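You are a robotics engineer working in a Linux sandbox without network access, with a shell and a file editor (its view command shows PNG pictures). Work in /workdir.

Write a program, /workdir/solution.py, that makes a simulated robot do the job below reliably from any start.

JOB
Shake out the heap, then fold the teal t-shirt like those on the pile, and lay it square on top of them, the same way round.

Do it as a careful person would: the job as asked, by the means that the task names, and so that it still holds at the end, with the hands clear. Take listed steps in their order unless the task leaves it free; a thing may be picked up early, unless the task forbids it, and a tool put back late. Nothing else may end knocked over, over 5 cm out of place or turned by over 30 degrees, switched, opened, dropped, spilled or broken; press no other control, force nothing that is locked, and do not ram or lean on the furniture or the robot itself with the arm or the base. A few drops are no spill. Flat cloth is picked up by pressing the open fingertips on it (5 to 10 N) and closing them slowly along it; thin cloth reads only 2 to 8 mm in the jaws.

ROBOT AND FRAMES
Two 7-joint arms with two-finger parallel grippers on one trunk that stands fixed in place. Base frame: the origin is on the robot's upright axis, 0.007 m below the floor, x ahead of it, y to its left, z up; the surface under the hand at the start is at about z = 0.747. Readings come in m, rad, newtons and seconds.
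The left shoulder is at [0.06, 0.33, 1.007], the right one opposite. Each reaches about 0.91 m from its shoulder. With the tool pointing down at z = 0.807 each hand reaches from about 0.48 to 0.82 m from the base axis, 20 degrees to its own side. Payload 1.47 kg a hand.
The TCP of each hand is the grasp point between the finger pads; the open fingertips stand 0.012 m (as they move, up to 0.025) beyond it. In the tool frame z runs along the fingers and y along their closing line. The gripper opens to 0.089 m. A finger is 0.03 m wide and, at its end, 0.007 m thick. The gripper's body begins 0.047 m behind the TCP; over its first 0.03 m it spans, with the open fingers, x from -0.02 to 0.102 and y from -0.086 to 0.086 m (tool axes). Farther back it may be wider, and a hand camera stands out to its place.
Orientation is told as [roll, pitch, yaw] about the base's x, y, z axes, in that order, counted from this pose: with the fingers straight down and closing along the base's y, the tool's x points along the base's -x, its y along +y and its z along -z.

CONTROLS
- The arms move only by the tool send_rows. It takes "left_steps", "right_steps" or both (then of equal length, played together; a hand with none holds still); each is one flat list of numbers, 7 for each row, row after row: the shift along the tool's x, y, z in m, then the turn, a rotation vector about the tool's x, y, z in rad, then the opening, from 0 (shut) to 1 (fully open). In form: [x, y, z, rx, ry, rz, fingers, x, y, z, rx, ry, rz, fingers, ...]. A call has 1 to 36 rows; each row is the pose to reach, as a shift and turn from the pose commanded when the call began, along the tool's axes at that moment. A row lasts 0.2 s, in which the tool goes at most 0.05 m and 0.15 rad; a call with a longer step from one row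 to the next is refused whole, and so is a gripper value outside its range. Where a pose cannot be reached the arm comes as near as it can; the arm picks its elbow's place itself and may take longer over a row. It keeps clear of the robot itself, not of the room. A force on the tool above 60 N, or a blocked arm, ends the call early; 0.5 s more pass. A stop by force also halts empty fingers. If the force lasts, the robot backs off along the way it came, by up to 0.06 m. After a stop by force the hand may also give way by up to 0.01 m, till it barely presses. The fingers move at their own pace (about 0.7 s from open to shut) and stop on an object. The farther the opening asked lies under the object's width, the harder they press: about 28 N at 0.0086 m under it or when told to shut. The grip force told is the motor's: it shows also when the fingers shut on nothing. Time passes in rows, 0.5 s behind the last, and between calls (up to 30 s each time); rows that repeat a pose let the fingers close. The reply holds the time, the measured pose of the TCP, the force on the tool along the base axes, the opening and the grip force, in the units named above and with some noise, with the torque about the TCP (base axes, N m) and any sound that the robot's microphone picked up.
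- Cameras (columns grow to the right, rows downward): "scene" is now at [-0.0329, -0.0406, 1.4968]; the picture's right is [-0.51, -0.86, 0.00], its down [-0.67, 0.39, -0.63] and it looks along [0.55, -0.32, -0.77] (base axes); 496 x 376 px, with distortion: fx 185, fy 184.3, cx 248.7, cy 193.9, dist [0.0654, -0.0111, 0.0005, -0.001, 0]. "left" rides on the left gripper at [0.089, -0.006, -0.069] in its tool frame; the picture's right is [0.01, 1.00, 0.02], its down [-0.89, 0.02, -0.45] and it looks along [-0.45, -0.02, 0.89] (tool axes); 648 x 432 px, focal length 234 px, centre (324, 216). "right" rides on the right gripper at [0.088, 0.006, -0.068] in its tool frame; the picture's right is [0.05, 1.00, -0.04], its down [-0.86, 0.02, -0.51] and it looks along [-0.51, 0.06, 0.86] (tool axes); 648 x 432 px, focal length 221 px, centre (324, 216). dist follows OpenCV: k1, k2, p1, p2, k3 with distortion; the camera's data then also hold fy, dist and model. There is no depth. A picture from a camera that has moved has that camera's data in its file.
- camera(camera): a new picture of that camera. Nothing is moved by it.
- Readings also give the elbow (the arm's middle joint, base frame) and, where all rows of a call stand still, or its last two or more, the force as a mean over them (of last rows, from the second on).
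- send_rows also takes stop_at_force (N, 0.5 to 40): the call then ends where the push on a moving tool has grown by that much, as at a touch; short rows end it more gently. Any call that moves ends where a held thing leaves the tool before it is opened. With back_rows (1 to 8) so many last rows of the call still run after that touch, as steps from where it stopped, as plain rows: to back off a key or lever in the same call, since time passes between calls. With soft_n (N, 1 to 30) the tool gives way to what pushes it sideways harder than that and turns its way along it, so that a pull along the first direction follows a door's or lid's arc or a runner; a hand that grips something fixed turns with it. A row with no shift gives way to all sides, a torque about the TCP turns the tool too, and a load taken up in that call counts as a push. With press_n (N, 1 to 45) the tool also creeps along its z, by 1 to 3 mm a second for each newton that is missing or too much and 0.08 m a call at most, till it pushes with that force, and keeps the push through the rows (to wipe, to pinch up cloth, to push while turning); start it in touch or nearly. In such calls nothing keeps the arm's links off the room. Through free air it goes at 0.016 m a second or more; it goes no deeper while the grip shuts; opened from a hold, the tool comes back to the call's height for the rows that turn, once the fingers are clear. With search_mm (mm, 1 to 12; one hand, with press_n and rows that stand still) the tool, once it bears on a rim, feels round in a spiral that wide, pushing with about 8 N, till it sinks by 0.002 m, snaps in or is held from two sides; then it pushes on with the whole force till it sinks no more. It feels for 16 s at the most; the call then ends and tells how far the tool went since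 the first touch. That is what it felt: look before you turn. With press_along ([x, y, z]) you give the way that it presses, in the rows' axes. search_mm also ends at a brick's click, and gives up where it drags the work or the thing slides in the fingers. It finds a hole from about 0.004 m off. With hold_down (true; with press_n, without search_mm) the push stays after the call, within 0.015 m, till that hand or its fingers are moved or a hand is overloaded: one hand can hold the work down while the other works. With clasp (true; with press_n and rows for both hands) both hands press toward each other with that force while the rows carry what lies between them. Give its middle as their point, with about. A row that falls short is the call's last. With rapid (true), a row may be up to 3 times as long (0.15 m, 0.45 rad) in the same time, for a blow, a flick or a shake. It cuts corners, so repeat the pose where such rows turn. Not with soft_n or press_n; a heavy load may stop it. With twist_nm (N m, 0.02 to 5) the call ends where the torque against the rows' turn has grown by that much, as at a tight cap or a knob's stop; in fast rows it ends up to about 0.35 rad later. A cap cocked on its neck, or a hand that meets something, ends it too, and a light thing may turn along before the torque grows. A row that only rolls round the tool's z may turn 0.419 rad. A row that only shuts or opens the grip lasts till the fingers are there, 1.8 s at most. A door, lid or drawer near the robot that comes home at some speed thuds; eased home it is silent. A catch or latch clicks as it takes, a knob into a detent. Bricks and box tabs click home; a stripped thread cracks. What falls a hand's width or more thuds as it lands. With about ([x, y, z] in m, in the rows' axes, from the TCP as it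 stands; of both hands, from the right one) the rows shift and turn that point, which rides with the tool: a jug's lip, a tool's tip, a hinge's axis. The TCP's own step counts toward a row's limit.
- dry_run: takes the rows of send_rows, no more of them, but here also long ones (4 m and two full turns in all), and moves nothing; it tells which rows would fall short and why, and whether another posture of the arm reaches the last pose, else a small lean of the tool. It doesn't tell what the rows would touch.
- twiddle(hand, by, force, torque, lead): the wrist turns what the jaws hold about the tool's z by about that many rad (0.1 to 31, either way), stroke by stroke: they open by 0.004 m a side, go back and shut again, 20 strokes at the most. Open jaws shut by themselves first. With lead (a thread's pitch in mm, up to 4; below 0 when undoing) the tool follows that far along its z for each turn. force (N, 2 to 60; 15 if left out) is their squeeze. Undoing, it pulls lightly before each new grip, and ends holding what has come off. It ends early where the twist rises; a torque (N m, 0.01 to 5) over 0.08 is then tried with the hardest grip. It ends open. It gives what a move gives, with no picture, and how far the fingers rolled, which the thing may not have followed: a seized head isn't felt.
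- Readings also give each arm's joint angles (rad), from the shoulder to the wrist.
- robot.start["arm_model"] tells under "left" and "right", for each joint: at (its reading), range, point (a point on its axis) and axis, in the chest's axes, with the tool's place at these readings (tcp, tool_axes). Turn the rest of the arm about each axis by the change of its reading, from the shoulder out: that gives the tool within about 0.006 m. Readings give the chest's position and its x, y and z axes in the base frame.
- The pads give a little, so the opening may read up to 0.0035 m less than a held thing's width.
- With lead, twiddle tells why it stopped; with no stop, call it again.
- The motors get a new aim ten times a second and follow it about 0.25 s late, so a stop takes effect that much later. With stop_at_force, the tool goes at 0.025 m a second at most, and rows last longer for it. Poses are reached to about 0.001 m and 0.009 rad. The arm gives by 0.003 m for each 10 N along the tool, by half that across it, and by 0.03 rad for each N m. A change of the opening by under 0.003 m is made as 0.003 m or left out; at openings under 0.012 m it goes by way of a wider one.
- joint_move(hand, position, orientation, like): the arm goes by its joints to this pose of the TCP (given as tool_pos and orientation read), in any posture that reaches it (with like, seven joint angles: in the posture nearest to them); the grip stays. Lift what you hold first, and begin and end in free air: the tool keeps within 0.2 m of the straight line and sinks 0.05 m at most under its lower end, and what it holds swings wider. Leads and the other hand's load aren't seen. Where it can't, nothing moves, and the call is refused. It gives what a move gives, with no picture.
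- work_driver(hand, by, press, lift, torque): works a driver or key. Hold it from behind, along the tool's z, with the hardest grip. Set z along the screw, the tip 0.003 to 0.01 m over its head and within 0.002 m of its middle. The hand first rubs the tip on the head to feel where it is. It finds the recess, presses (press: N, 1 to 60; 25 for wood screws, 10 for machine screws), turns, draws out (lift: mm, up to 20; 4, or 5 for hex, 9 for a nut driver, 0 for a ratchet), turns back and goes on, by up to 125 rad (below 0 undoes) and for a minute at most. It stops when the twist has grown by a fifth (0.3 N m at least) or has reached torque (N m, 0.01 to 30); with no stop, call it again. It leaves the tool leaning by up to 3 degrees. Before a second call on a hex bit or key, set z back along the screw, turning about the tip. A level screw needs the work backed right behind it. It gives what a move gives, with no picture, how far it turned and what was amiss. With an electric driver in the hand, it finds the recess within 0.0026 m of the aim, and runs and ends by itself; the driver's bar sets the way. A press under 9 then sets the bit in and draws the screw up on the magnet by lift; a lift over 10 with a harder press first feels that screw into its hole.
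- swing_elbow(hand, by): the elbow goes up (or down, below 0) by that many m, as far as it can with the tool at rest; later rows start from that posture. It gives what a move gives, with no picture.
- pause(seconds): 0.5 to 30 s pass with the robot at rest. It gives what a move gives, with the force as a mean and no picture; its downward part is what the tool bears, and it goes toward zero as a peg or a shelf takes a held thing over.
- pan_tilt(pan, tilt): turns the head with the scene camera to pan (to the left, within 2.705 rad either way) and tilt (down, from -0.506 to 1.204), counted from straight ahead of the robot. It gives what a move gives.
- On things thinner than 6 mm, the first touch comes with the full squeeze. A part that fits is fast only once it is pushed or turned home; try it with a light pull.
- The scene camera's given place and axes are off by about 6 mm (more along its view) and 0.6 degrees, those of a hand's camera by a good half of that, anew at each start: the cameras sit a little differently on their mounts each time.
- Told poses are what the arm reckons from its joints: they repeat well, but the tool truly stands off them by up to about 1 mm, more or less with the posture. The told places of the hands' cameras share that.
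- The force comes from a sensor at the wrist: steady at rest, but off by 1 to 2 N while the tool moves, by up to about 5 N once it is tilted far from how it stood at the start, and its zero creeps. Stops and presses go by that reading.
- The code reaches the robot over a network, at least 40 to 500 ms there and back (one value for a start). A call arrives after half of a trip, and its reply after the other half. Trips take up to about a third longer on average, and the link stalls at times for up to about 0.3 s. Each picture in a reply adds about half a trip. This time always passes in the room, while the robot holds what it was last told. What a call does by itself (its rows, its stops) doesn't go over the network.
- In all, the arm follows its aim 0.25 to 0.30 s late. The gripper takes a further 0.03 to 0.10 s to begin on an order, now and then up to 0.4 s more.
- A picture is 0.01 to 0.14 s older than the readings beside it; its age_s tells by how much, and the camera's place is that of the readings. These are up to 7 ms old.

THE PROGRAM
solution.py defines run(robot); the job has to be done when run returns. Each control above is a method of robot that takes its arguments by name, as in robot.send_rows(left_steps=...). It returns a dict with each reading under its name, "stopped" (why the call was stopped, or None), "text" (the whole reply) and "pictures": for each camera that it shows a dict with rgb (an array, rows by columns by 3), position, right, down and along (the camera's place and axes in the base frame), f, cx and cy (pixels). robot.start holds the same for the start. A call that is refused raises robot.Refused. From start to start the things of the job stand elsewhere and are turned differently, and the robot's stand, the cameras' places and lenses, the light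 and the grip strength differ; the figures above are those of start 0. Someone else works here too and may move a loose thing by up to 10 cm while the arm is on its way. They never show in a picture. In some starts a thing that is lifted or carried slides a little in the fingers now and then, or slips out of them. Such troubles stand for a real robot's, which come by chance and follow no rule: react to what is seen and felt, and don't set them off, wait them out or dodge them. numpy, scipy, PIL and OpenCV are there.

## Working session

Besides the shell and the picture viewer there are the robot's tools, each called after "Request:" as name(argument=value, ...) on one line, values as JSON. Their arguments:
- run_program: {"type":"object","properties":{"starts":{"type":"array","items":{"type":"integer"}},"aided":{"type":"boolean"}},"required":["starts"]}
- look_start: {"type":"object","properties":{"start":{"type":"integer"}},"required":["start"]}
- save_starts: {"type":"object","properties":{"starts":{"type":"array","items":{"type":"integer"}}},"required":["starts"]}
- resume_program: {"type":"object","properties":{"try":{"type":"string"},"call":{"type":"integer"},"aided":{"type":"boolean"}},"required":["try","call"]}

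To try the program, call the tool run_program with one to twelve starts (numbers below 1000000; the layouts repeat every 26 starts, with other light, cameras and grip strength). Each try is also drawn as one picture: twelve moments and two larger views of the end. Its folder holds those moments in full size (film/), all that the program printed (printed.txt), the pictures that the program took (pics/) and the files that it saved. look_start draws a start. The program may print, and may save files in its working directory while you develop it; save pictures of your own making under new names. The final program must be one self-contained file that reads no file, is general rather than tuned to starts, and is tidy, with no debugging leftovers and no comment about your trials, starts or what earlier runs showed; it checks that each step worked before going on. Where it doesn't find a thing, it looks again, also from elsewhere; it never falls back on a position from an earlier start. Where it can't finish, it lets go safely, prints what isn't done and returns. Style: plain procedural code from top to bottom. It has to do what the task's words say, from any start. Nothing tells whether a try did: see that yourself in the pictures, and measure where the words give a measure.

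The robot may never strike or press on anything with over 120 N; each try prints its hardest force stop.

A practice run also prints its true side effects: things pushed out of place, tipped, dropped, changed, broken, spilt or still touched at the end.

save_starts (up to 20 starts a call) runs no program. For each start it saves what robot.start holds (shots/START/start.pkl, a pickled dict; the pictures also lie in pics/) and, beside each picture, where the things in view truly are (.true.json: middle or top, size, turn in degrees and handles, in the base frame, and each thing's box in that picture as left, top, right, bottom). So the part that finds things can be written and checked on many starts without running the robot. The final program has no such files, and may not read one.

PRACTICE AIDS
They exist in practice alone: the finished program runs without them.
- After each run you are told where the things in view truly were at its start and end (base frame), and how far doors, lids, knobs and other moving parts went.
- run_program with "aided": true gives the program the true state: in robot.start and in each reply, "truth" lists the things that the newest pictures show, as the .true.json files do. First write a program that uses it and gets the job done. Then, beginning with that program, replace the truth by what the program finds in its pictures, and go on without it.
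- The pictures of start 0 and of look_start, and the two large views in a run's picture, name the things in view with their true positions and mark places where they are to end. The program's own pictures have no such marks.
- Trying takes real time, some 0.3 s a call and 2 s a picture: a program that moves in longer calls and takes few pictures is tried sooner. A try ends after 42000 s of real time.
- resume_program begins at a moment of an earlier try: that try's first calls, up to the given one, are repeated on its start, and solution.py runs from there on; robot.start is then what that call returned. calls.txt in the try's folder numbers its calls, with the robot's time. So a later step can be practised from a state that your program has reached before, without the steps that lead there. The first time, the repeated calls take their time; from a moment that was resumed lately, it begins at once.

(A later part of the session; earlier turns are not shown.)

```bash
cd /workdir; sed -n '/^# -* seeing/,/^# -* shaking out/p' solution.py | head -420; grep -n '^# ---' solution.py
```

```text
# ---------------------------------------------------------------- seeing
# Pictures are redrawn onto a map of the table, whose columns run along x and whose rows run along y.

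CELL = 0.002
MAP_ORIGIN = np.array([0.10, -1.15])
MAP_SHAPE = (800, 500)
TEAL = (56, 90, 88)


def to_cells(points):
    return (np.asarray(points) - MAP_ORIGIN) / CELL


def from_cells(cells):
    return np.asarray(cells) * CELL + MAP_ORIGIN


def map_points():
    return from_cells(np.dstack(np.meshgrid(np.arange(MAP_SHAPE[1]), np.arange(MAP_SHAPE[0]))))


def points_of(mask):
    return from_cells(np.argwhere(mask)[:, ::-1])


def sample(field, points):
    cells = np.rint(to_cells(points)).astype(int)
    return field[np.clip(cells[..., 1], 0, MAP_SHAPE[0] - 1), np.clip(cells[..., 0], 0, MAP_SHAPE[1] - 1)]


def depth_in(mask):
    return cv2.distanceTransform(np.pad(mask, 1).astype(np.uint8), cv2.DIST_L2, 5)[1:-1, 1:-1] * CELL


def distance_to(mask):
    return np.minimum(cv2.distanceTransform((~mask).astype(np.uint8), cv2.DIST_L2, 5), 1e4) * CELL


def outside_of(mask):
    """The distance from a mask's outline, below zero within it."""
    return distance_to(mask) - depth_in(mask)


def grown(mask, radius):
    return distance_to(mask) <= radius


def opened(mask, radius):
    return grown(depth_in(mask) > radius, radius) & mask


def area(mask):
    return mask.sum() * CELL ** 2


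def pieces(mask, least=0.0):
    """The connected parts of a mask, largest first."""
    count, labels, stats, _ = cv2.connectedComponentsWithStats(mask.astype(np.uint8))
    order = sorted(range(1, count), key=lambda k: -stats[k, cv2.CC_STAT_AREA])
    return [labels == k for k in order if stats[k, cv2.CC_STAT_AREA] * CELL ** 2 > least]


def outline(mask):
    contours = cv2.findContours(mask.astype(np.uint8), cv2.RETR_EXTERNAL, cv2.CHAIN_APPROX_NONE)[0]
    return from_cells(max(contours, key=len)[:, 0])


def filled(polygon):
    corners = np.rint(to_cells(polygon)).astype(np.int32)
    return cv2.fillPoly(np.zeros(MAP_SHAPE, np.uint8), [corners], 1) > 0


def hull(mask):
    return filled(cv2.convexHull(points_of(mask).astype(np.float32))[:, 0])


def pixels(picture, points):
    offset = np.asarray(points) - picture["position"]
    depth = np.maximum(offset @ picture["along"], 1e-3)
    x, y = offset @ picture["right"] / depth, offset @ picture["down"] / depth
    k1, k2 = picture.get("dist", (0, 0))[:2]
    square = np.minimum(x * x + y * y, 3)
    bulge = 1 + k1 * square + k2 * square ** 2
    return np.stack([picture["cx"] + picture["f"] * x * bulge,
                     picture["cy"] + picture.get("fy", picture["f"]) * y * bulge], -1).astype(np.float32)


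def unhidden(picture, pose):
    """The pixels of a hand's picture that its own gripper does not cover."""
    clear = np.ones(picture["rgb"].shape[:2], np.uint8)
    clear[int(picture["cy"] + 0.62 * picture["f"]):] = 0
    half = pose[6] / 2
    for side in (-1, 1):
        finger = np.array([(x, side * y, z) for x in (-0.02, 0.02) for y, z in (
            (half - 0.005, 0.02), (half + 0.013, 0.02), (half - 0.005, -0.05), (half + 0.04, -0.05))])
        shape = cv2.convexHull(pixels(picture, pose[:3] + finger @ axes(pose).T))
        cv2.fillConvexPoly(clear, shape.astype(np.int32), 0)
    return clear


def redraw(picture, points):
    """The picture's colours at a grid of points in the room, and which of them it shows."""
    spots = pixels(picture, points)
    clear = picture.get("clear", np.ones(picture["rgb"].shape[:2], np.uint8))
    colours = cv2.remap(np.ascontiguousarray(picture["rgb"]), spots, None, cv2.INTER_LINEAR,
                        borderMode=cv2.BORDER_REPLICATE)
    return colours.astype(np.float32), cv2.remap(clear, spots, None, cv2.INTER_NEAREST) > 0


def from_above(picture, height):
    return redraw(picture, np.dstack([map_points(), np.full(MAP_SHAPE, height)]))


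def teal(colours, level=0.03):
    red, green, blue = np.moveaxis(cv2.GaussianBlur(colours, (0, 0), 0.8), -1, 0)
    total = red + green + blue + 10
    return ((green - red) / total > level) & (blue > red) & (blue - red < 1.8 * (green - red))


def teal_things(colours, seen):
    return [ndimage.binary_fill_holes(piece) for piece in pieces(opened(teal(colours) & seen, 0.006), 0.008)]


def blueness(colours, mask):
    red, green, blue = np.median(colours[mask], axis=0)
    return (blue - red) / max(green - red, 1)


def print_in(colours, cloth):
    """The light part of the chest print, where the cloth shows it."""
    plain = np.median(colours[cloth], axis=0)
    light = (depth_in(cloth) > 0.006) & (colours[..., 0] > 1.15 * plain[1]) & (colours[..., 1] > 1.15 * plain[1])
    return opened(light, 0.003)


def with_print(colours, cloth, allowed):
    """The cloth together with its print, which is not teal but is bluer than the table."""
    near = grown(hull(cloth), 0.02) & allowed & ~grown(cloth, 0.003)
    if near.any():
        smooth = cv2.GaussianBlur(colours, (0, 0), 0.8) + 3
        blue = smooth[..., 2] / smooth.sum(2)
        level = np.percentile(blue[near], 40)
        bluer = opened(near & (blue > level + max(0.45 * (np.median(blue[cloth]) - level), 0.04)), 0.003)
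        cloth = pieces(cloth | grown(bluer, 0.004) & (grown(cloth, 0.003) | bluer))[0]
    return ndimage.binary_fill_holes(cloth)


def bare_table(colours, seen, cloth):
    """The stretch of table top round the cloth, up to the sharp edges of other things and of the table."""
    smooth = cv2.GaussianBlur(colours, (0, 0), 2.2) + 12
    shares = smooth / smooth.sum(2, keepdims=True)
    light = np.log(smooth.sum(2))
    tint = np.sqrt(sum((slope ** 2).sum(2) for slope in np.gradient(shares, axis=(0, 1))))
    slopes = np.dstack(np.gradient(light))
    around = grown(cloth, 0.08) & ~grown(cloth, 0.02) & seen
    plain = slopes[around & (tint < 2 * np.median(tint[around]))]
    spread, directions = np.linalg.eigh(np.cov(plain.T))
    shade = np.linalg.norm(slopes @ directions / np.maximum(5 * np.sqrt(spread), 0.02), axis=2)
    edges = np.zeros(MAP_SHAPE, bool)
    for piece in pieces((tint > max(0.0022, 3.5 * np.median(tint[around]))) | (shade > 1), 0.0005):
        edges |= piece
    inner = pieces(depth_in(seen & ~edges & ~cloth) > 0.02, 0.01)
    return grown(max(inner, key=lambda piece: (piece & around).sum()), 0.026) if inner else seen & False


def photo(job, hand):
    picture = dict(job.robot.camera(camera=hand)["pictures"][hand])
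    pose = changed(where(job, hand), gap=job.reply[hand + "_finger_gap"])
    picture["clear"] = unhidden(picture, pose)
    picture["position"] = picture["position"] + axes(pose) @ job.lens_shift[hand]
    return picture


def camera_mount(job, hand):
    """Where a hand's camera sits in the tool's frame, and the tilt that points its clear view straight down."""
    picture, pose = job.robot.start["pictures"].get(hand) or photo(job, hand), where(job, hand)
    lens = (picture["position"] - pose[:3]) @ axes(pose)
    top_row = (picture["along"] - picture["down"] * picture["cy"] / picture["f"]) @ axes(pose)
    aim = unit(top_row) + unit(np.array([0, 0, 0.012]) - lens)
    return lens, np.arctan2(-aim[0], aim[2])


def view_pose(job, centre, height, yaw):
    """The pose of the right hand that brings its camera over `centre`, as nearly as the arm reaches."""
    lens, tilt = job.mount
    pose = np.array([*centre, job.table + height, yaw, *(tilt * ray(yaw)), FULL_GAP])
    pose[:3] -= axes(pose) @ lens
    pose[0] = max(pose[0], 0.27)
    while spare_reach("right", fingertips(pose), pose[4:6]) < 0.02:
        pose[:3] += 0.01 * unit(SHOULDER["right"] - pose[:3])
    return pose


def look(job, centre, height, yaw=0.0):
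    travel(job, "right", view_pose(job, centre, height, yaw))
    return photo(job, "right")


def shirt_in(job, picture, above=0.005):
    """The loose shirt as a picture shows it on the table, or None."""
    colours, seen = from_above(picture, job.table + above)
    pile = grown(job.pile.mask, 0.008)
    lens = picture["position"]
    scale = (lens[2] - job.table - above) / (lens[2] - job.table - PILE_HEIGHT)
    pile = hull(pile | filled(lens[:2] + (outline(pile) - lens[:2]) * scale))
    found = pieces(opened(teal(colours) & seen & ~pile & (job.room > -0.05), 0.003), 0.006)
    if not found:
        return None
    mask = with_print(colours, found[0], seen & ~pile & (job.room > 0))
    return SimpleNamespace(mask=mask, colours=colours, print=print_in(colours, mask),
                           centre=points_of(mask).mean(0), whole=not (grown(mask, 0.006) & ~seen).any())


def print_shift(job, picture):
    """How far from its place a picture shows the pile's print; None if that place is hidden."""
    colours, seen = from_above(picture, job.table + PILE_HEIGHT)
    around = size(map_points() - job.pile.print_at) < 0.052
    printed = points_of(print_in(colours, job.pile.mask) & around)
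    if not seen[around].all():
        return None
    return printed.mean(0) - job.pile.print_at if len(printed) else np.ones(2)


def find_shirt(job, height=0.5, above=0.005):
    """Look where the shirt was last, and from elsewhere if that does not show all of it."""
    places = [job.shirt_at, job.middle, job.middle + (0, -0.25), job.middle + (-0.15, 0.1)]
    shirt = None
    for _ in range(4):
        picture = look(job, places.pop(0), height)
        moved = print_shift(job, picture)
        if moved is not None and size(moved) > 0.007:
            find_pile(job, job.pile.centre)
        shirt = shirt_in(job, picture, above) or shirt
        if shirt and shirt.whole:
            break
        places, height = ([shirt.centre] if shirt else []) + places, 0.58
    if not shirt:
        raise Unfinished("it is not to be seen on the table")
    job.shirt_at = shirt.centre
    return shirt


def squared_up(mask, angle):
    """Middle, heading, length and width of a four-sided piece whose long sides run roughly toward `angle`."""
    edge, centre = outline(mask), points_of(mask).mean(0)
    for _ in range(2):
        local = turned(edge - centre, -angle)
        sides = local[np.abs(local[:, 0]) < np.ptp(local[:, 0]) / 2 - 0.04]
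        if min((sides[:, 1] > 0).sum(), (sides[:, 1] < 0).sum()) > 20:
            angle += np.mean([np.arctan(np.polyfit(*sides[sides[:, 1] * side > 0].T, 1)[0]) for side in (-1, 1)])
    along, across = turned(edge, -angle).T
    low, high = np.transpose([np.percentile(along, (3, 99)), np.percentile(across, (6, 94))])
    return SimpleNamespace(mask=mask, centre=turned((low + high) / 2, angle), angle=wrap(angle),
                           length=high[0] - low[0], width=high[1] - low[1])


def folded_shape(mask, printed):
    """The rectangle of a folded shirt that lies print up, heading toward its collar."""
    centre, _, degrees = cv2.minAreaRect(outline(mask).astype(np.float32))
    print_at = points_of(printed).mean(0)
    box = squared_up(mask, max(np.radians(degrees + 90 * np.arange(4)), key=lambda a: ray(a) @ (centre - print_at)))
    box.print_at = print_at
    return box


# ---------------------------------------------------------------- the table and what is on it

def pile_likeness(colours, mask):
    box = cv2.minAreaRect(outline(mask).astype(np.float32))[1]
    return area(mask) / (box[0] * box[1]) + min(area(print_in(colours, mask)) / area(mask), 0.08) * 5


def behind_front_edge(views, things):
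    """The far side of the table's front edge: a sharp, straight line that all views show at the same place."""
    best, limit = (-np.inf,), outline(hull(things))
    for angle in np.radians(np.arange(-20, 20.1, 0.5)):
        offsets = np.linspace(0.1, (limit @ ray(angle)).min(), 150)
        grid = offsets[:, None, None] * ray(angle) + np.linspace(-0.75, 0.1, 60)[:, None] * left_of(ray(angle))
        before, behind = grid - 0.006 * ray(angle), grid + 0.006 * ray(angle)
        steps = np.minimum([size(sample(colours, before) - sample(colours, behind)) for colours, _ in views], 50)
        shown = np.array([sample(seen, before) & sample(seen & ~things, behind) for _, seen in views])
        scores = ((steps * shown).sum(2) / (shown.sum(2) + 5)).min(0) * np.exp(2 * grid[..., 0].mean(1))
        best = max(best, (scores.max(), angle, offsets[np.argmax(scores)]))
    return map_points() @ ray(best[1]) > best[2]


def deepest_in_reach(mask):
    depth = depth_in(mask) * (size(from_shoulder("right", map_points())) < 0.62)
    return from_cells(np.unravel_index(np.argmax(depth), MAP_SHAPE)[::-1])


def survey(job):
    """Map the free table, the pile and the heap from several views."""
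    bare, views, finds = np.zeros(MAP_SHAPE, bool), [], []
    for centre in ((0.48, -0.25), (0.58, -0.50), (0.62, -0.15), (0.45, -0.45)):
        colours, seen = from_above(look(job, centre, 0.6), job.table)
        views.append((colours, seen))
        things = [thing for thing in teal_things(colours, seen) if blueness(colours, thing) < 1.48]
        if things:
            bare |= bare_table(colours, seen, np.any(things, axis=0))
        if len(things) >= 2:
            things.sort(key=lambda thing: -pile_likeness(colours, thing))
            heap = min(things[1:], key=lambda thing: abs(blueness(colours, thing) - blueness(colours, things[0])))
            finds.append((things[0], heap))
        if len(finds) == 2:
            break
    if not finds or not bare.any():
        raise Unfinished("the heap and the pile are not both to be seen")
    pile, heap = (np.any(masks, axis=0) for masks in zip(*finds))
    job.top = hull(bare | pile | heap) & behind_front_edge(views[:2], grown(pile | heap, 0.01))
    things = opened(job.top & ~bare & ~grown(pile | heap, 0.03), 0.012)
    job.free = job.top & ~np.any([np.zeros(MAP_SHAPE, bool), *pieces(things, 0.008)], axis=0)
    job.elbowroom = outside_of(job.top & ~job.free)
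    job.shirt_at = points_of(heap).mean(0)
    job.middle = deepest_in_reach(job.free & ~pile)
    touch_table(job, deepest_in_reach(bare & job.top & ~heap))
    if not find_pile(job, points_of(finds[0][0]).mean(0)):
        raise Unfinished("the pile cannot be measured")
    align_camera(job)
    find_pile(job, job.pile.centre)


def touch_table(job, spot):
    high, above, below = (pose_at(job, "right", spot, height, 0.0, 0.04) for height in (0.15, 0.035, -0.04))
    glide(job, {"right": [high, above]})
    if glide(job, {"right": [below]}, stop_at_force=4):
        raise Unfinished("the table is not felt where it was seen")
    play(job, {"right": [where(job, "right")] * 3}, press_n=5)
    job.table = fingertips(where(job, "right"))[2] + 0.001


def align_camera(job):
    """Correct the right camera's place on its hand, so that it sees the pile's print at one spot from everywhere."""
    spot = SHOULDER["right"][:2] + 0.45 * unit(from_shoulder("right", job.pile.centre))
    aside = job.pile.centre + 0.3 * unit(job.middle - job.pile.centre) - (0.06, 0)
    effects, shifts = [], []
    for centre, yaw in ((aside, 0.0), (spot, -0.9), (spot, 1.5)):
        picture = look(job, centre, 0.5, yaw)
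        shift = print_shift(job, picture)
        if shift is not None:
            slope = (job.pile.print_at - picture["position"][:2]) / (picture["position"][2] - job.table - PILE_HEIGHT)
            effects.extend(np.hstack([np.eye(2), -np.column_stack([np.eye(2), slope]) @ axes(where(job, "right"))]))
            shifts.extend(shift)
    if len(shifts) == 6:
        correction = np.linalg.lstsq(effects, shifts, rcond=None)[0][2:]
        job.lens_shift["right"] = correction * (size(correction) < 0.025)


def pile_in(job, picture, near, height=PILE_HEIGHT):
    """The folded shirt that a picture shows whole, with its print, close to a point; or None."""
    colours, seen = from_above(picture, job.table + height)
    for mask in sorted(teal_things(colours, seen), key=lambda thing: size(points_of(thing).mean(0) - near))[:1]:
        prints = pieces(print_in(colours, hull(mask)), 0.001)
        if prints and not (grown(mask, 0.006) & ~seen).any():
            pile = folded_shape(mask, prints[0])
            if size(pile.centre - near) < 0.14 and pile.length * pile.width < 0.058:
                return pile
    return None


def find_pile(job, near):
    """Measure the pile from straight above and note how much room is left round it; tells whether it was seen."""
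    for height in (0.4, 0.5, 0.58):
        pile = pile_in(job, look(job, near, height), near)
        if pile:
            job.pile = pile
            free = job.free & ~pile.mask
            job.room, job.gangway = -outside_of(free), outside_of(job.top & ~free)
            return True
    return False


# ---------------------------------------------------------------- the cut of a t-shirt
# In the shirt's own frame x runs from the hem to the collar and y across; the origin is the body's middle.

HALF_CUT = np.array([(0.202, 0), (0.215, 0.052), (0.200, 0.066), (0.172, 0.140),
                     (0.115, 0.250), (0.030, 0.207), (0.043, 0.160), (-0.215, 0.157)])
CUT = np.vstack([HALF_CUT, HALF_CUT[:0:-1] * (1, -1)])
HEM_CORNERS, SLEEVE_TIPS, CUT_SHOULDERS = CUT[[7, 8]], CUT[[4, 11]], CUT[[3, 12]]
CUT_AT = from_cells(MAP_SHAPE[::-1]) / 2 + MAP_ORIGIN / 2
CUT_MASK = filled(CUT + CUT_AT)
CUT_DISTANCE = outside_of(CUT_MASK)
CUT_EDGE = outline(CUT_MASK)[::10] - CUT_AT
CUT_COLLAR = np.array([(np.interp(abs(y), *HALF_CUT[:4].T[::-1]), y) for y in np.linspace(-0.1, 0.1, 31)])
CUT_SIDES = np.array([(x, y) for x in np.linspace(-0.15, -0.02, 8) for y in (-0.158, 0.158)])
CUT_HEM = np.linspace((-0.215, -0.08), (-0.215, 0.08), 7)


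def smooth_sample(field, points):
    return ndimage.map_coordinates(field, to_cells(points).T[::-1], order=1, mode="nearest")


def mirrored(points, crease):
    """How far points lie beyond a crease (normal's heading, offset), and their mirror images in it."""
    beyond = points @ ray(crease[0]) - crease[1]
    return beyond, points - 2 * beyond[..., None] * ray(crease[0])


def misfits(edge, outside, centre, angle, crease, read):
    """Distances between a seen outline and the cut, laid at `centre` and `angle` and folded over at `crease`."""
    centre = np.asarray(centre)[..., None, :]
    beyond, image = mirrored(edge, crease)
    layers = [read(CUT_DISTANCE, turned(points - centre, -angle) + CUT_AT) for points in (edge, image)]
    model = turned(CUT_EDGE, angle) + centre
    over, image = mirrored(model, crease)
    sticking_out = read(outside, np.where(over[..., None] > 0, image, model))
    return np.concatenate([np.maximum(beyond, np.minimum(*layers)), sticking_out], -1)


def fit_creased(shirt):
    """The best match of the cut, folded over along one crease, to the shirt's outline."""
    edge = outline(shirt.mask)
    normals = np.radians(np.arange(0, 360, 3))
    offsets = edge @ ray(normals).T
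    rims = np.percentile(offsets, 90, axis=0)
    straight = np.exp(-((offsets - rims) / 0.015) ** 2).sum(0)
    peaks = np.flatnonzero(straight == ndimage.maximum_filter1d(straight, 11, mode="wrap"))
    edge, outside = edge[::max(len(edge) // 80, 1)], distance_to(shirt.mask)
    centres = shirt.centre + np.dstack(np.meshgrid(*[np.linspace(-0.14, 0.14, 15)] * 2)).reshape(-1, 2)
    guesses = []
26:# ---------------------------------------------------------------- geometry
73:# ---------------------------------------------------------------- arm motion
220:# ---------------------------------------------------------------- seeing
485:# ---------------------------------------------------------------- the table and what is on it
592:# ---------------------------------------------------------------- the cut of a t-shirt
672:# ---------------------------------------------------------------- taking and letting go
727:# ---------------------------------------------------------------- both hands together
796:# ---------------------------------------------------------------- shaking out
1106:# ---------------------------------------------------------------- folding
```

Request:
run_program(starts=[506])

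```text
start 506: the program ran to its end; ended at 1242 s after 375 calls; force stops 0; side effects: none; picture: runs/041_start506/film.png
truly, at the start (base frame, m): teal t-shirt middle [0.556, -0.262, 0.769], its own corners (two of the hem, then the upper outer ends) [[0.583, -0.281, 0.735], [0.569, -0.251, 0.735], [0.491, -0.194, 0.734], [0.523, -0.358, 0.734]], the middle of its top edge [0.474, -0.268, 0.735], 20% lying open; folded teal t-shirt middle [0.478, 0.154, 0.763]; folded teal t-shirt middle [0.47, 0.158, 0.743]; white basket middle [0.84, 0.186, 0.763], turned -98.0 degrees
truly, at the end (base frame, m): teal t-shirt middle [0.473, 0.138, 0.78], its own corners (two of the hem, then the upper outer ends) [[0.43, 0.235, 0.782], [0.492, 0.248, 0.791], [0.495, 0.139, 0.775], [0.412, 0.088, 0.782]], the middle of its top edge [0.437, 0.224, 0.797], 26% lying open
```

```bash
cd /workdir; cat dev/fseq.py; cat dev/f3.py
```

```text
# fseq.py run first last [px] [ncol] : ortho views of a final run's pictures
import sys, glob, json, numpy as np, cv2, os
G={}; exec(open('/workdir/old/solution_037.py').read(),G)
def load(f):
    p={k:np.array(v) if isinstance(v,list) else v for k,v in json.load(open(f[:-4]+'.json')).items()}
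    p['rgb']=cv2.imread(f)[...,::-1].copy(); return p
TAB={290:.733,289:.733,291:.745,293:.748,297:.739,298:.733,301:.730,303:.747,306:.746,307:.731,308:.743,310:.749,25:.747,260:.747,261:.748,262:.735,263:.733,264:.733,265:.745,266:.747,267:.748,268:.731,269:.737,270:.745}
if __name__=='__main__':
    d=sys.argv[1]; a,b=int(sys.argv[2]),int(sys.argv[3]); N=int(sys.argv[4]) if len(sys.argv)>4 else 200; C=int(sys.argv[5]) if len(sys.argv)>5 else 9
    z=TAB.get(int(d.split('start')[1]),.74)+.005
    cx,cy,H=[float(v) for v in os.environ.get('AT','0.58,-0.4,0.36').split(',')]
    ims=[]
    for f in sorted(glob.glob(f'/workdir/runs/{d}/pics/*.png'),key=lambda f:int(os.path.basename(f).split('_')[0])):
        k=int(os.path.basename(f).split('_')[0])
        if not a<=k<=b or 'scene' in f and not os.environ.get('SC') or 'left' in f and not os.environ.get('LF'): continue
        p=load(f)
        if 'scene' in f: im=cv2.resize(p['rgb'][30:330,98:398],(N,N))
        else:
            if p['position'][2]<1.05 and not os.environ.get('LOW'): continue
            g=np.linspace(H,-H,N); X,Y=np.meshgrid(g,g,indexing='ij')
            im=np.ascontiguousarray(G['redraw'](p,np.dstack([X+cx,Y+cy,X*0+z]))[0].clip(0,255).astype('u1'))
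        cv2.putText(im,str(k),(2,12),0,.45,(255,255,0),1); ims.append(im)
    while len(ims)%C: ims.append(ims[0]*0)
    cv2.imwrite('/workdir/view/a.png',np.vstack([np.hstack(ims[i:i+C]) for i in range(0,len(ims),C)])[...,::-1]); print(len(ims))
from fjob import *
import fjob
ims=[];L=[]; N=int(os.environ.get('N',300))
for d in [os.path.basename(x) for a in sys.argv[1:] for x in sorted(glob.glob('runs/'+a+'*'))]:
    QUIET[0]=True; job=mkjob(d); QUIET[0]=False
    seq=sorted([(k,c) for c in('right','left','scene') for k in files(d,c) if k])
    for i,(k,c) in enumerate(seq):
        if c=='scene' and i+1<len(seq) and seq[i+1][1]=='left':
            j=i+1
            while j<len(seq) and seq[j][1]=='left': j+=1
            if j==len(seq): continue
            k=seq[j][0]; kp=[q for q,c in seq[:i] if c=='right' and load(job.files[q])['position'][2]>1.1][-1]
            p=pic(job,kp); sh=shirt_in(job,p,.014); b=box_of(sh,folded_shape(sh.mask,sh.print).angle)
            print(d,kp,k,'lays',j-i-1); is_neat(job,b,job.pile.length+.003); print_is_in_place(job,b.print)
            if not os.environ.get('NOPK'): ims.append(view(p,b.centre,b.angle,job.table+.016,N)); L.append(f'{d[9:]} {kp}')
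            p=pic(job,k); it=iter([p,pic(job,seq[min(j+1,len(seq)-1)][0])]); fjob.look=lambda *a:next(it); ok=lies_on_pile(job,b)
            im=view(p,job.pile.centre,job.pile.angle,job.table+.058,N)
            cv2.polylines(im,[px(outline(job.pile.mask),job.pile.centre,job.pile.angle,N)],True,(255,255,0),1)
            ims.append(im);L.append(f'{d[9:]} {k} lays {j-i-1} {ok}')
show(ims,L,int(os.environ.get('C',6)))
```

View /workdir/runs/041_start506/film.png

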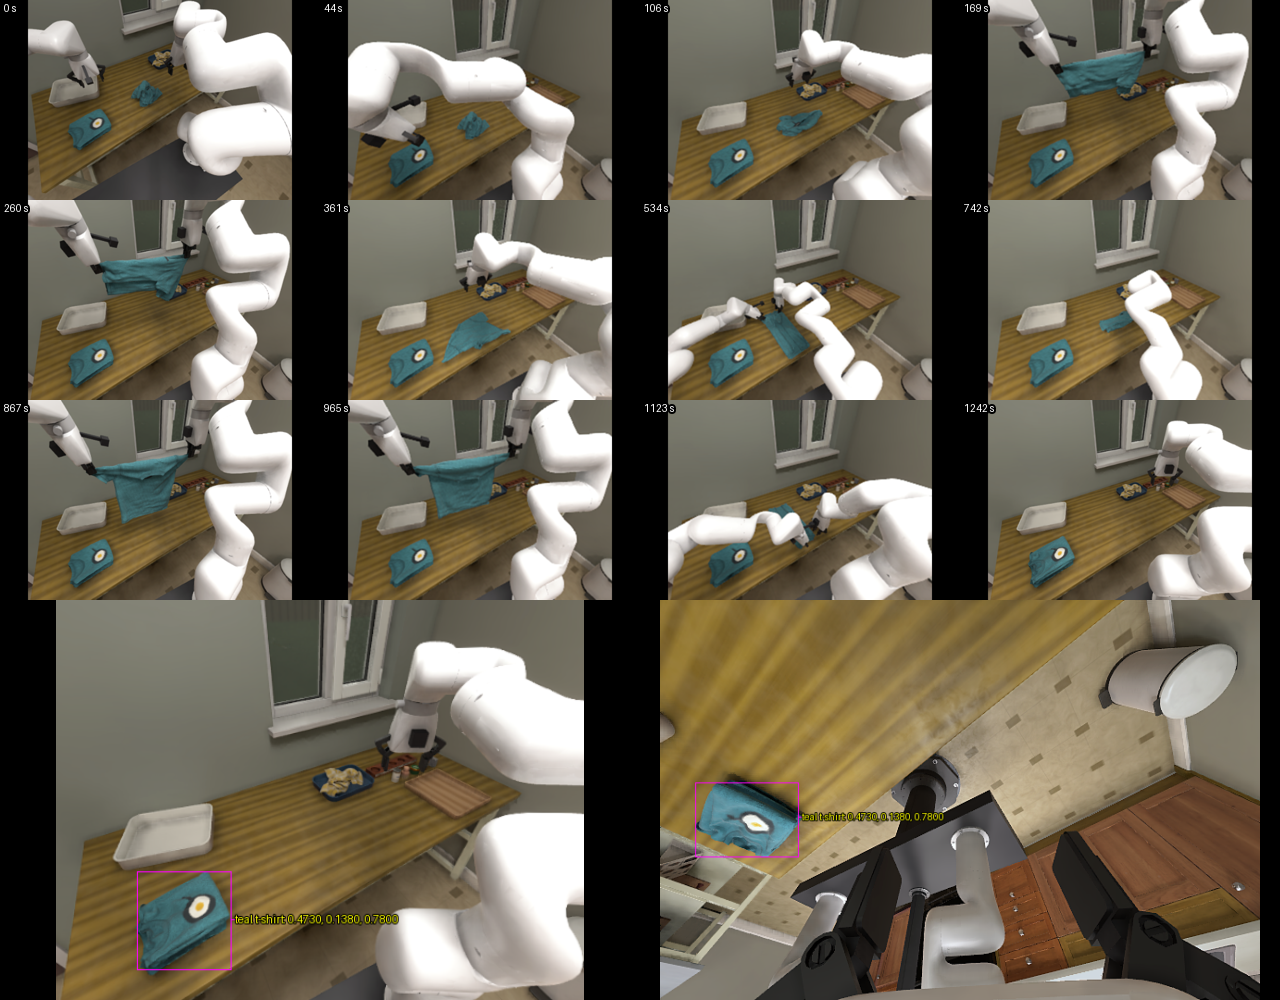

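```bash
cd /workdir; sed -i 's/^TAB={/TAB={506:.733,/' dev/fseq.py; N=450 python3 dev/f3.py 041; cp view/a.png view/b.png; LOW=1 SC=1 AT=0.58,-0.3,0.42 python3 dev/fseq.py 041_start506 100 260 200 9
```

```text
041_start506 235 255 lays 1
    NEAT? [0.372 0.348 0.226 0.296] 0.20983446338916067 0.17482119250845382
    PRINT? [0.005 0.008]
    PILE [0.47  0.164] 1.773979360074594 0.2320411450042218 0.17917333804065605 print [0.459 0.132]
    ONPILE? [0.025 1.032] [0.026 0.   ]
    COLLAR? (np.float32(0.2043215), array([ 0.065, -0.011,  0.06 ,  0.04 ,  0.021]))
041_start506 399 418 lays 1
    NEAT? [0.602 0.08  0.135 0.356] 0.20586457204502656 0.1804581427192808
    PRINT? [0.004 0.008]
    PILE [0.477 0.147] 1.7952933694773021 0.20883363536441452 0.18215698932946417 print [0.466 0.096]
    ONPILE? [0.004 1.002] [-0.01  0.  ]
    COLLAR? (np.float32(0.25406504), array([0.089, 0.014, 0.056, 0.038, 0.062]))
36
```

View /workdir/view/a.png

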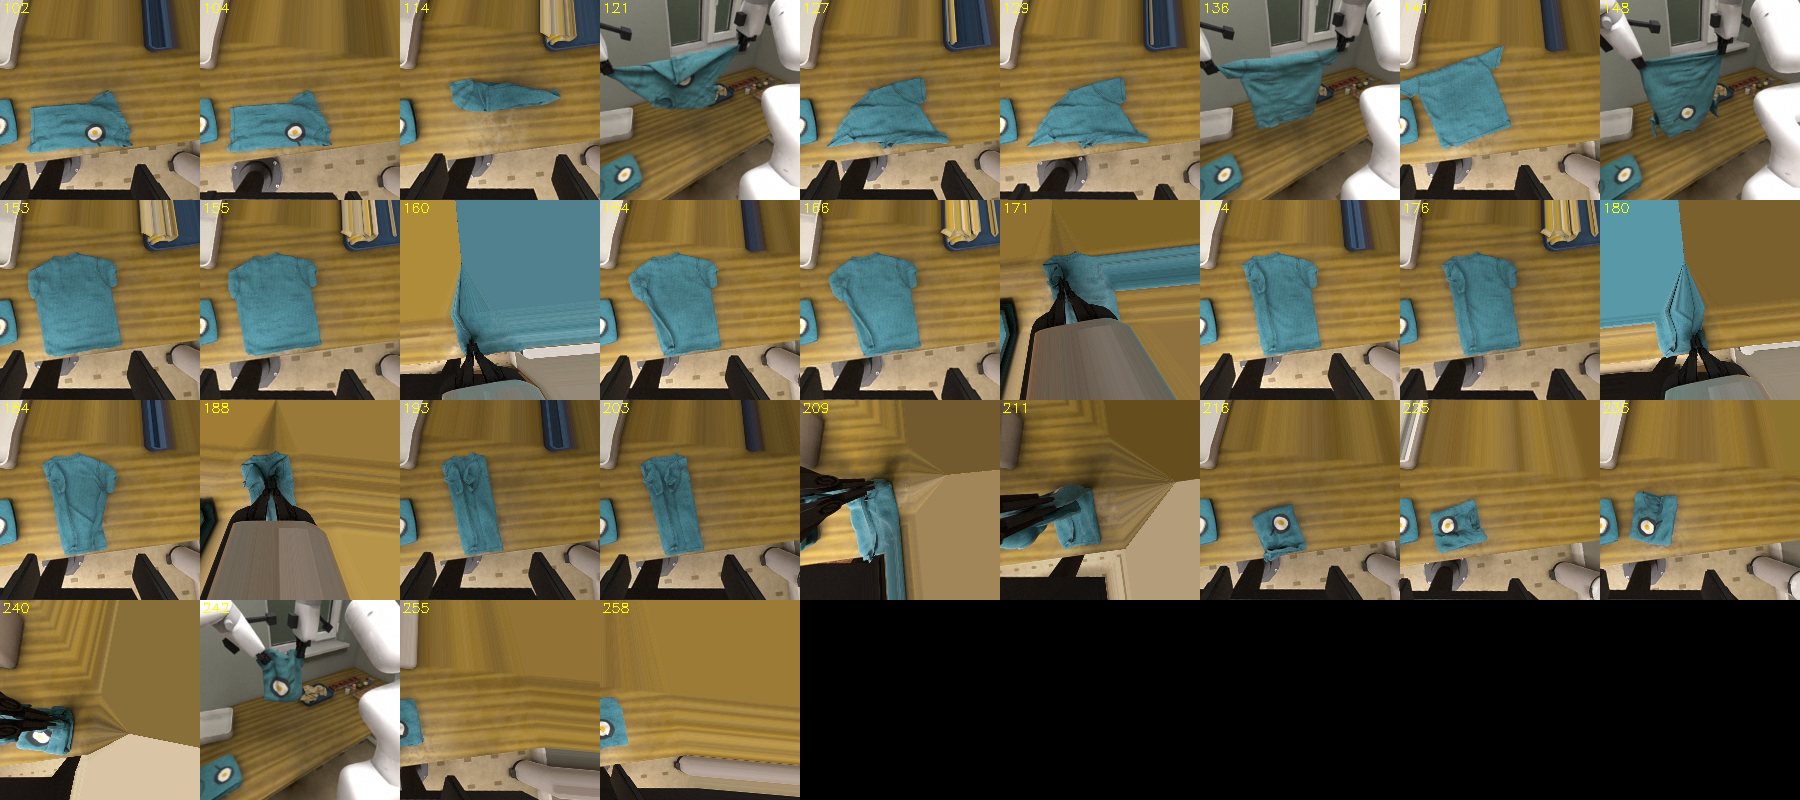

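View /workdir/view/b.png

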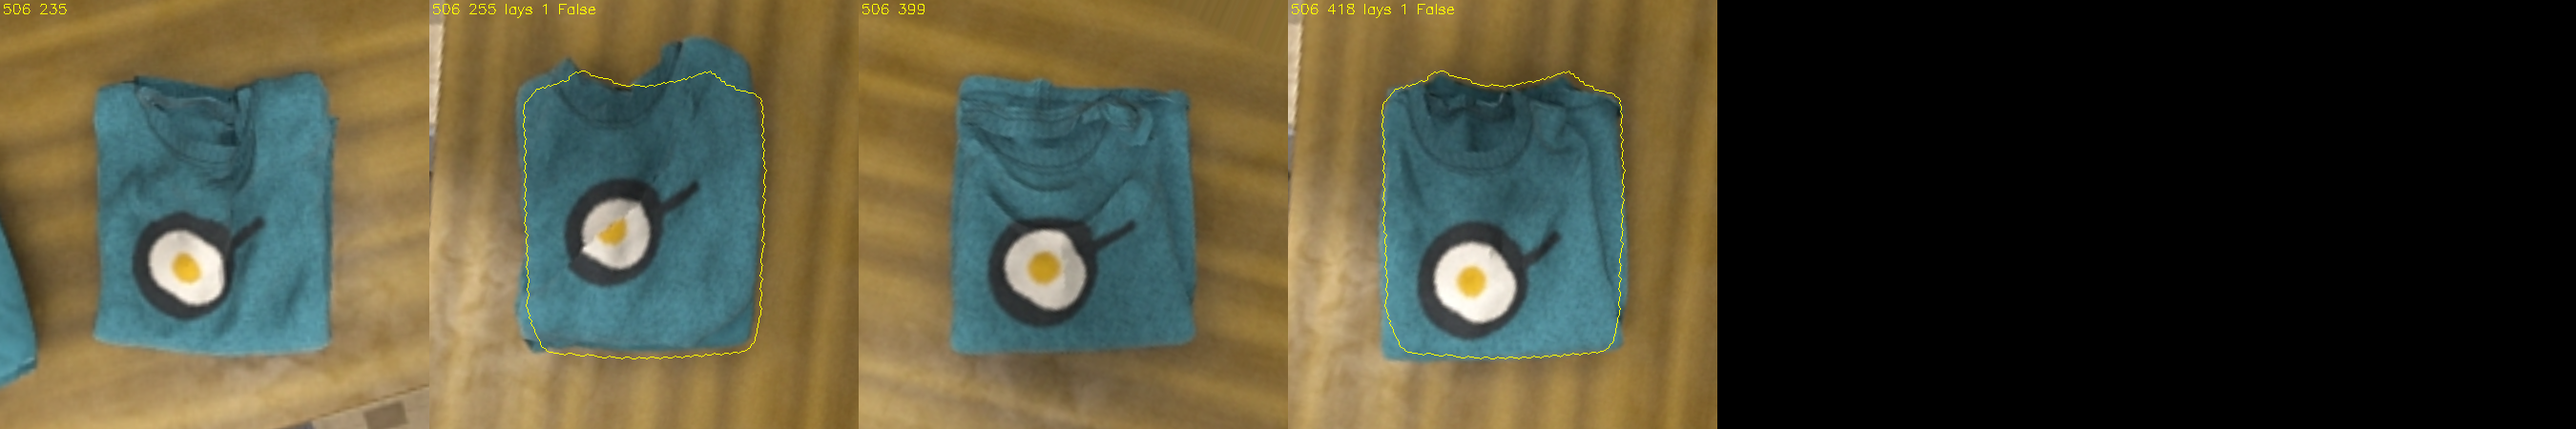

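Request:
run_program(starts=[507,508,509,510,511,512,513,514,515,516,517,518])

```text
start 507: the program ran to its end; ended at 451 s after 167 calls; force stops 0; side effects: none; picture: runs/042_start507/film.png
truly, at the start (base frame, m): teal t-shirt middle [0.53, -0.398, 0.772], its own corners (two of the hem, then the upper outer ends) [[0.542, -0.286, 0.746], [0.499, -0.311, 0.746], [0.424, -0.434, 0.745], [0.599, -0.349, 0.745]], the middle of its top edge [0.499, -0.499, 0.746], 20% lying open; folded teal t-shirt middle [0.532, -0.003, 0.774]; folded teal t-shirt middle [0.539, 0.002, 0.754]
truly, at the end (base frame, m): teal t-shirt middle [0.513, 0.005, 0.794], its own corners (two of the hem, then the upper outer ends) [[0.64, 0.005, 0.797], [0.604, -0.05, 0.799], [0.537, 0.031, 0.801], [0.439, 0.029, 0.794]], the middle of its top edge [0.618, 0.004, 0.795], 27% lying open

start 508: the program ran to its end; ended at 817 s after 244 calls; force stops 0; side effects: none; picture: runs/042_start508/film.png
truly, at the start (base frame, m): teal t-shirt middle [0.601, -0.336, 0.764], its own corners (two of the hem, then the upper outer ends) [[0.588, -0.234, 0.735], [0.586, -0.356, 0.735], [0.624, -0.415, 0.734], [0.638, -0.26, 0.735]], the middle of its top edge [0.566, -0.289, 0.735], 21% lying open; folded teal t-shirt middle [0.557, -0.006, 0.763]; folded teal t-shirt middle [0.563, 0.0, 0.743]
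truly, at the end (base frame, m): teal t-shirt middle [0.541, -0.002, 0.784], its own corners (two of the hem, then the upper outer ends) [[0.631, 0.029, 0.787], [0.631, -0.005, 0.787], [0.554, 0.013, 0.785], [0.52, 0.069, 0.782]], the middle of its top edge [0.65, 0.006, 0.775], 27% lying open

start 509: the program ran to its end; ended at 1264 s after 387 calls; force stops 0; side effects: none; picture: runs/042_start509/film.png
truly, at the start (base frame, m): teal t-shirt middle [0.523, -0.23, 0.763], its own corners (two of the hem, then the upper outer ends) [[0.535, -0.299, 0.732], [0.532, -0.244, 0.732], [0.617, -0.179, 0.732], [0.457, -0.292, 0.732]], the middle of its top edge [0.526, -0.136, 0.732], 19% lying open; folded teal t-shirt middle [0.45, -0.009, 0.76]; folded teal t-shirt middle [0.45, 0.0, 0.74]
truly, at the end (base frame, m): teal t-shirt middle [0.439, -0.02, 0.778], its own corners (two of the hem, then the upper outer ends) [[0.493, 0.058, 0.777], [0.539, 0.023, 0.782], [0.49, -0.084, 0.782], [0.341, -0.004, 0.779]], the middle of its top edge [0.512, 0.049, 0.78], 28% lying open

start 510: the program ran to its end; ended at 616 s after 200 calls; force stops 0; side effects: none; picture: runs/042_start510/film.png
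truly, at the start (base frame, m): teal t-shirt middle [0.553, -0.349, 0.77], its own corners (two of the hem, then the upper outer ends) [[0.548, -0.279, 0.74], [0.545, -0.334, 0.739], [0.453, -0.389, 0.739], [0.625, -0.295, 0.739]], the middle of its top edge [0.538, -0.442, 0.74], 20% lying open; folded teal t-shirt middle [0.478, -0.047, 0.768]; folded teal t-shirt middle [0.474, -0.039, 0.748]; white basket middle [0.769, 0.016, 0.768], turned -84.0 degrees
truly, at the end (base frame, m): teal t-shirt middle [0.465, -0.062, 0.788], its own corners (two of the hem, then the upper outer ends) [[0.49, 0.058, 0.792], [0.523, 0.026, 0.794], [0.43, -0.06, 0.801], [0.431, -0.062, 0.784]], the middle of its top edge [0.503, 0.035, 0.788], 26% lying open

start 511: the program ran to its end; ended at 1149 s after 375 calls; force stops 0; side effects: none; picture: runs/042_start511/film.png
truly, at the start (base frame, m): teal t-shirt middle [0.561, -0.295, 0.779], its own corners (two of the hem, then the upper outer ends) [[0.64, -0.334, 0.75], [0.583, -0.284, 0.75], [0.513, -0.209, 0.749], [0.544, -0.376, 0.749]], the middle of its top edge [0.467, -0.287, 0.749], 21% lying open; folded teal t-shirt middle [0.503, 0.04, 0.777]; folded teal t-shirt middle [0.506, 0.048, 0.758]
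truly, at the end (base frame, m): teal t-shirt middle [0.505, 0.05, 0.795], its own corners (two of the hem, then the upper outer ends) [[0.583, 0.106, 0.798], [0.608, 0.063, 0.798], [0.547, -0.002, 0.793], [0.535, 0.076, 0.791]], the middle of its top edge [0.597, 0.082, 0.797], 26% lying open

start 512: the program ran to its end; ended at 485 s after 164 calls; force stops 0; side effects: none; picture: runs/042_start512/film.png
truly, at the start (base frame, m): teal t-shirt middle [0.631, -0.309, 0.779], its own corners (two of the hem, then the upper outer ends) [[0.592, -0.252, 0.75], [0.638, -0.274, 0.756], [0.577, -0.365, 0.749], [0.712, -0.25, 0.749]], the middle of its top edge [0.639, -0.385, 0.749], 20% lying open; folded teal t-shirt middle [0.494, 0.003, 0.777]; folded teal t-shirt middle [0.499, 0.01, 0.758]
truly, at the end (base frame, m): teal t-shirt middle [0.483, 0.006, 0.799], its own corners (two of the hem, then the upper outer ends) [[0.578, 0.009, 0.8], [0.575, -0.01, 0.793], [0.49, 0.037, 0.809], [0.448, 0.061, 0.795]], the middle of its top edge [0.591, 0.017, 0.792], 27% lying open

start 513: the program ran to its end; ended at 576 s after 195 calls; force stops 0; side effects: none; picture: runs/042_start513/film.png
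truly, at the start (base frame, m): teal t-shirt middle [0.45, -0.351, 0.775], its own corners (two of the hem, then the upper outer ends) [[0.435, -0.283, 0.749], [0.381, -0.304, 0.749], [0.362, -0.4, 0.749], [0.51, -0.273, 0.749]], the middle of its top edge [0.461, -0.434, 0.749], 21% lying open; folded teal t-shirt middle [0.451, 0.01, 0.777]; folded teal t-shirt middle [0.458, 0.014, 0.757]; white basket middle [0.754, -0.001, 0.778], turned -86.0 degrees
truly, at the end (base frame, m): teal t-shirt middle [0.445, 0.014, 0.798], its own corners (two of the hem, then the upper outer ends) [[0.528, 0.019, 0.799], [0.533, -0.034, 0.805], [0.469, 0.045, 0.81], [0.469, 0.064, 0.797]], the middle of its top edge [0.535, -0.025, 0.805], 27% lying open

start 514: the program ran to its end; ended at 497 s after 165 calls; force stops 0; side effects: none; picture: runs/042_start514/film.png
truly, at the start (base frame, m): teal t-shirt middle [0.629, -0.215, 0.778], its own corners (two of the hem, then the upper outer ends) [[0.607, -0.172, 0.748], [0.613, -0.259, 0.748], [0.644, -0.196, 0.748], [0.719, -0.155, 0.753]], the middle of its top edge [0.724, -0.23, 0.756], 20% lying open; folded teal t-shirt middle [0.533, 0.101, 0.776]; folded teal t-shirt middle [0.54, 0.106, 0.757]
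truly, at the end (base frame, m): teal t-shirt middle [0.52, 0.103, 0.796], its own corners (two of the hem, then the upper outer ends) [[0.635, 0.116, 0.803], [0.602, 0.052, 0.798], [0.527, 0.034, 0.793], [0.554, 0.134, 0.799]], the middle of its top edge [0.622, 0.089, 0.796], 27% lying open

start 515: the program ran to its end; ended at 1324 s after 400 calls; force stops 0; side effects: none; picture: runs/042_start515/film.png
truly, at the start (base frame, m): teal t-shirt middle [0.522, -0.355, 0.76], its own corners (two of the hem, then the upper outer ends) [[0.581, -0.405, 0.733], [0.554, -0.357, 0.746], [0.575, -0.266, 0.738], [0.442, -0.396, 0.732]], the middle of its top edge [0.538, -0.251, 0.733], 22% lying open; folded teal t-shirt middle [0.514, -0.055, 0.761]; folded teal t-shirt middle [0.521, -0.05, 0.741]
truly, at the end (base frame, m): teal t-shirt middle [0.504, -0.048, 0.781], its own corners (two of the hem, then the upper outer ends) [[0.613, -0.035, 0.78], [0.585, -0.121, 0.779], [0.496, -0.114, 0.782], [0.522, -0.017, 0.783]], the middle of its top edge [0.61, -0.064, 0.779], 26% lying open

start 516: the program ran to its end; ended at 741 s after 223 calls; force stops 0; side effects: none; picture: runs/042_start516/film.png
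truly, at the start (base frame, m): teal t-shirt middle [0.634, -0.332, 0.77], its own corners (two of the hem, then the upper outer ends) [[0.568, -0.275, 0.746], [0.611, -0.318, 0.744], [0.575, -0.427, 0.744], [0.636, -0.226, 0.744]], the middle of its top edge [0.672, -0.408, 0.745], 22% lying open; folded teal t-shirt middle [0.517, 0.045, 0.773]; folded teal t-shirt middle [0.518, 0.053, 0.753]
truly, at the end (base frame, m): teal t-shirt middle [0.507, 0.036, 0.794], its own corners (two of the hem, then the upper outer ends) [[0.564, 0.107, 0.794], [0.58, 0.064, 0.793], [0.559, 0.035, 0.795], [0.528, 0.04, 0.786]], the middle of its top edge [0.581, 0.107, 0.788], 28% lying open

start 517: the program ran to its end; ended at 1332 s after 381 calls; force stops 0; side effects: none; picture: runs/042_start517/film.png
truly, at the start (base frame, m): teal t-shirt middle [0.561, -0.304, 0.756], its own corners (two of the hem, then the upper outer ends) [[0.602, -0.344, 0.732], [0.582, -0.298, 0.739], [0.622, -0.258, 0.731], [0.515, -0.396, 0.731]], the middle of its top edge [0.527, -0.217, 0.732], 21% lying open; folded teal t-shirt middle [0.452, -0.025, 0.76]; folded teal t-shirt middle [0.459, -0.02, 0.74]; white basket middle [0.729, 0.133, 0.76], turned -86.0 degrees
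truly, at the end (base frame, m): teal t-shirt middle [0.444, -0.021, 0.78], its own corners (two of the hem, then the upper outer ends) [[0.541, -0.019, 0.783], [0.523, -0.06, 0.782], [0.475, -0.05, 0.775], [0.471, 0.021, 0.779]], the middle of its top edge [0.553, -0.026, 0.778], 27% lying open

start 518: the program ran to its end; ended at 522 s after 167 calls; force stops 0; side effects: none; picture: runs/042_start518/film.png
truly, at the start (base frame, m): teal t-shirt middle [0.583, -0.353, 0.779], its own corners (two of the hem, then the upper outer ends) [[0.527, -0.329, 0.75], [0.573, -0.333, 0.773], [0.483, -0.409, 0.75], [0.589, -0.288, 0.75]], the middle of its top edge [0.568, -0.454, 0.756], 19% lying open; folded teal t-shirt middle [0.501, -0.081, 0.779]; folded teal t-shirt middle [0.503, -0.073, 0.759]
truly, at the end (base frame, m): teal t-shirt middle [0.488, -0.086, 0.799], its own corners (two of the hem, then the upper outer ends) [[0.565, -0.003, 0.799], [0.585, -0.063, 0.799], [0.526, -0.141, 0.797], [0.442, -0.074, 0.794]], the middle of its top edge [0.583, -0.041, 0.797], 27% lying open
```

```bash
cd /workdir; sed -i 's/^TAB={/TAB={507:.744,508:.733,509:.730,510:.738,511:.747,512:.747,513:.747,514:.746,515:.731,516:.743,517:.730,518:.749,/' dev/fseq.py; NOPK=1 N=380 C=5 timeout 560 python3 dev/f3.py 042 | grep -vE "PRINT|  PILE" | cut -c1-130; cat runs/042_*/printed.txt | head
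```

```text
042_start507 181 200 lays 1
    NEAT? [0.078 0.397 0.524 0.423] 0.2184047760012852 0.18991689579712873
    ONPILE? [0.01  0.923] [-0.008 -0.003]
    COLLAR? (np.float32(0.0), array([0.078, 0.017, 0.042, 0.036, 0.059]))
042_start508 263 284 lays 1
    NEAT? [0.218 0.312 0.224 0.344] 0.21192384747665183 0.18708094070601378
    ONPILE? [0.009 1.082] [-0.006 -0.003]
    COLLAR? (np.float32(0.0), array([0.094, 0.005, 0.063, 0.056, 0.146]))
042_start509 239 259 lays 1
    NEAT? [0.466 0.813 0.213 0.791] 0.22509143302520468 0.19918148536935937
    ONPILE? [0.019 1.084] [0.016 0.005]
    COLLAR? (np.float32(0.0), array([ 0.113, -0.006,  0.053,  0.042, -0.193]))
042_start509 411 430 lays 1
    NEAT? [0.187 0.262 0.336 0.249] 0.21375723871413982 0.18761241118341832
    ONPILE? [0.017 1.078] [-0.    -0.007]
    COLLAR? (np.float32(0.0), array([0.095, 0.006, 0.065, 0.053, 0.178]))
042_start510 213 236 lays 2
    NEAT? [0.049 0.193 0.186 0.319] 0.21849966755039685 0.1783989026976357
    ONPILE? [0.007 1.021] [-0.     0.001]
    COLLAR? (np.float32(0.0), array([ 0.094,  0.009,  0.05 ,  0.043, -0.167]))
042_start511 169 193 lays 2
    NEAT? [0.277 0.629 0.175 0.479] 0.2137170576059213 0.19635173746053264
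    ONPILE? [0.018 1.085] [-0.004 -0.   ]
    COLLAR? (np.float32(0.0), array([0.076, 0.014, 0.044, 0.05 , 0.219]))
042_start511 400 419 lays 1
    NEAT? [0.302 0.212 0.545 0.148] 0.21326545180349082 0.17870214051246175
    ONPILE? [0.01  1.019] [0.017 0.011]
    COLLAR? (np.float32(0.0), array([ 0.099,  0.002,  0.045,  0.049, -0.065]))
042_start512 173 193 lays 1
    NEAT? [0.612 0.303 0.153 0.4  ] 0.2049934676878813 0.17439891633996907
    ONPILE? [0.009 1.036] [ 0.001 -0.002]
    COLLAR? (np.float32(0.0), array([ 0.111,  0.005,  0.054,  0.041, -0.218]))
042_start513 210 230 lays 1
    NEAT? [0.142 0.146 0.223 0.493] 0.2180922358637874 0.18368355197347963
    ONPILE? [0.006 1.024] [ 0.003 -0.002]
    COLLAR? (np.float32(0.000795722), array([ 0.104, -0.008,  0.057,  0.055, -0.031]))
042_start514 176 197 lays 1
    NEAT? [0.024 0.055 0.281 0.351] 0.21612603063263452 0.18202411764894022
    ONPILE? [0.007 1.049] [-0.007 -0.003]
    COLLAR? (np.float32(0.0), array([ 0.07 ,  0.007,  0.041,  0.042, -0.054]))
042_start515 426 445 lays 1
    NEAT? [0.865 0.127 0.186 0.157] 0.19998321573064415 0.18279272473238561
    ONPILE? [0.005 1.038] [-0.007  0.002]
    COLLAR? (np.float32(0.02417928), array([0.096, 0.01 , 0.042, 0.037, 0.177]))
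042_start516 242 263 lays 1
    NEAT? [0.388 0.09  0.166 0.322] 0.20910250401451858 0.18297867623209108
    ONPILE? [0.007 1.044] [-0.004 -0.004]
    COLLAR? (np.float32(0.0), array([0.091, 0.009, 0.05 , 0.049, 0.083]))
042_start517 407 425 lays 1
    NEAT? [0.873 0.021 0.582 0.206] 0.20106115546629122 0.18040811350182548
    ONPILE? [0.006 1.04 ] [-0.005  0.001]
    COLLAR? (np.float32(0.0), array([ 0.101,  0.014,  0.042,  0.036, -0.094]))
042_start518 179 199 lays 1
    NEAT? [0.373 0.201 0.158 0.226] 0.2101451787740089 0.18609575067395062
    ONPILE? [0.01  1.044] [-0.003  0.002]
    COLLAR? (np.float32(0.00020980835), array([ 0.083, -0.008,  0.05 ,  0.051,  0.11 ]))
```

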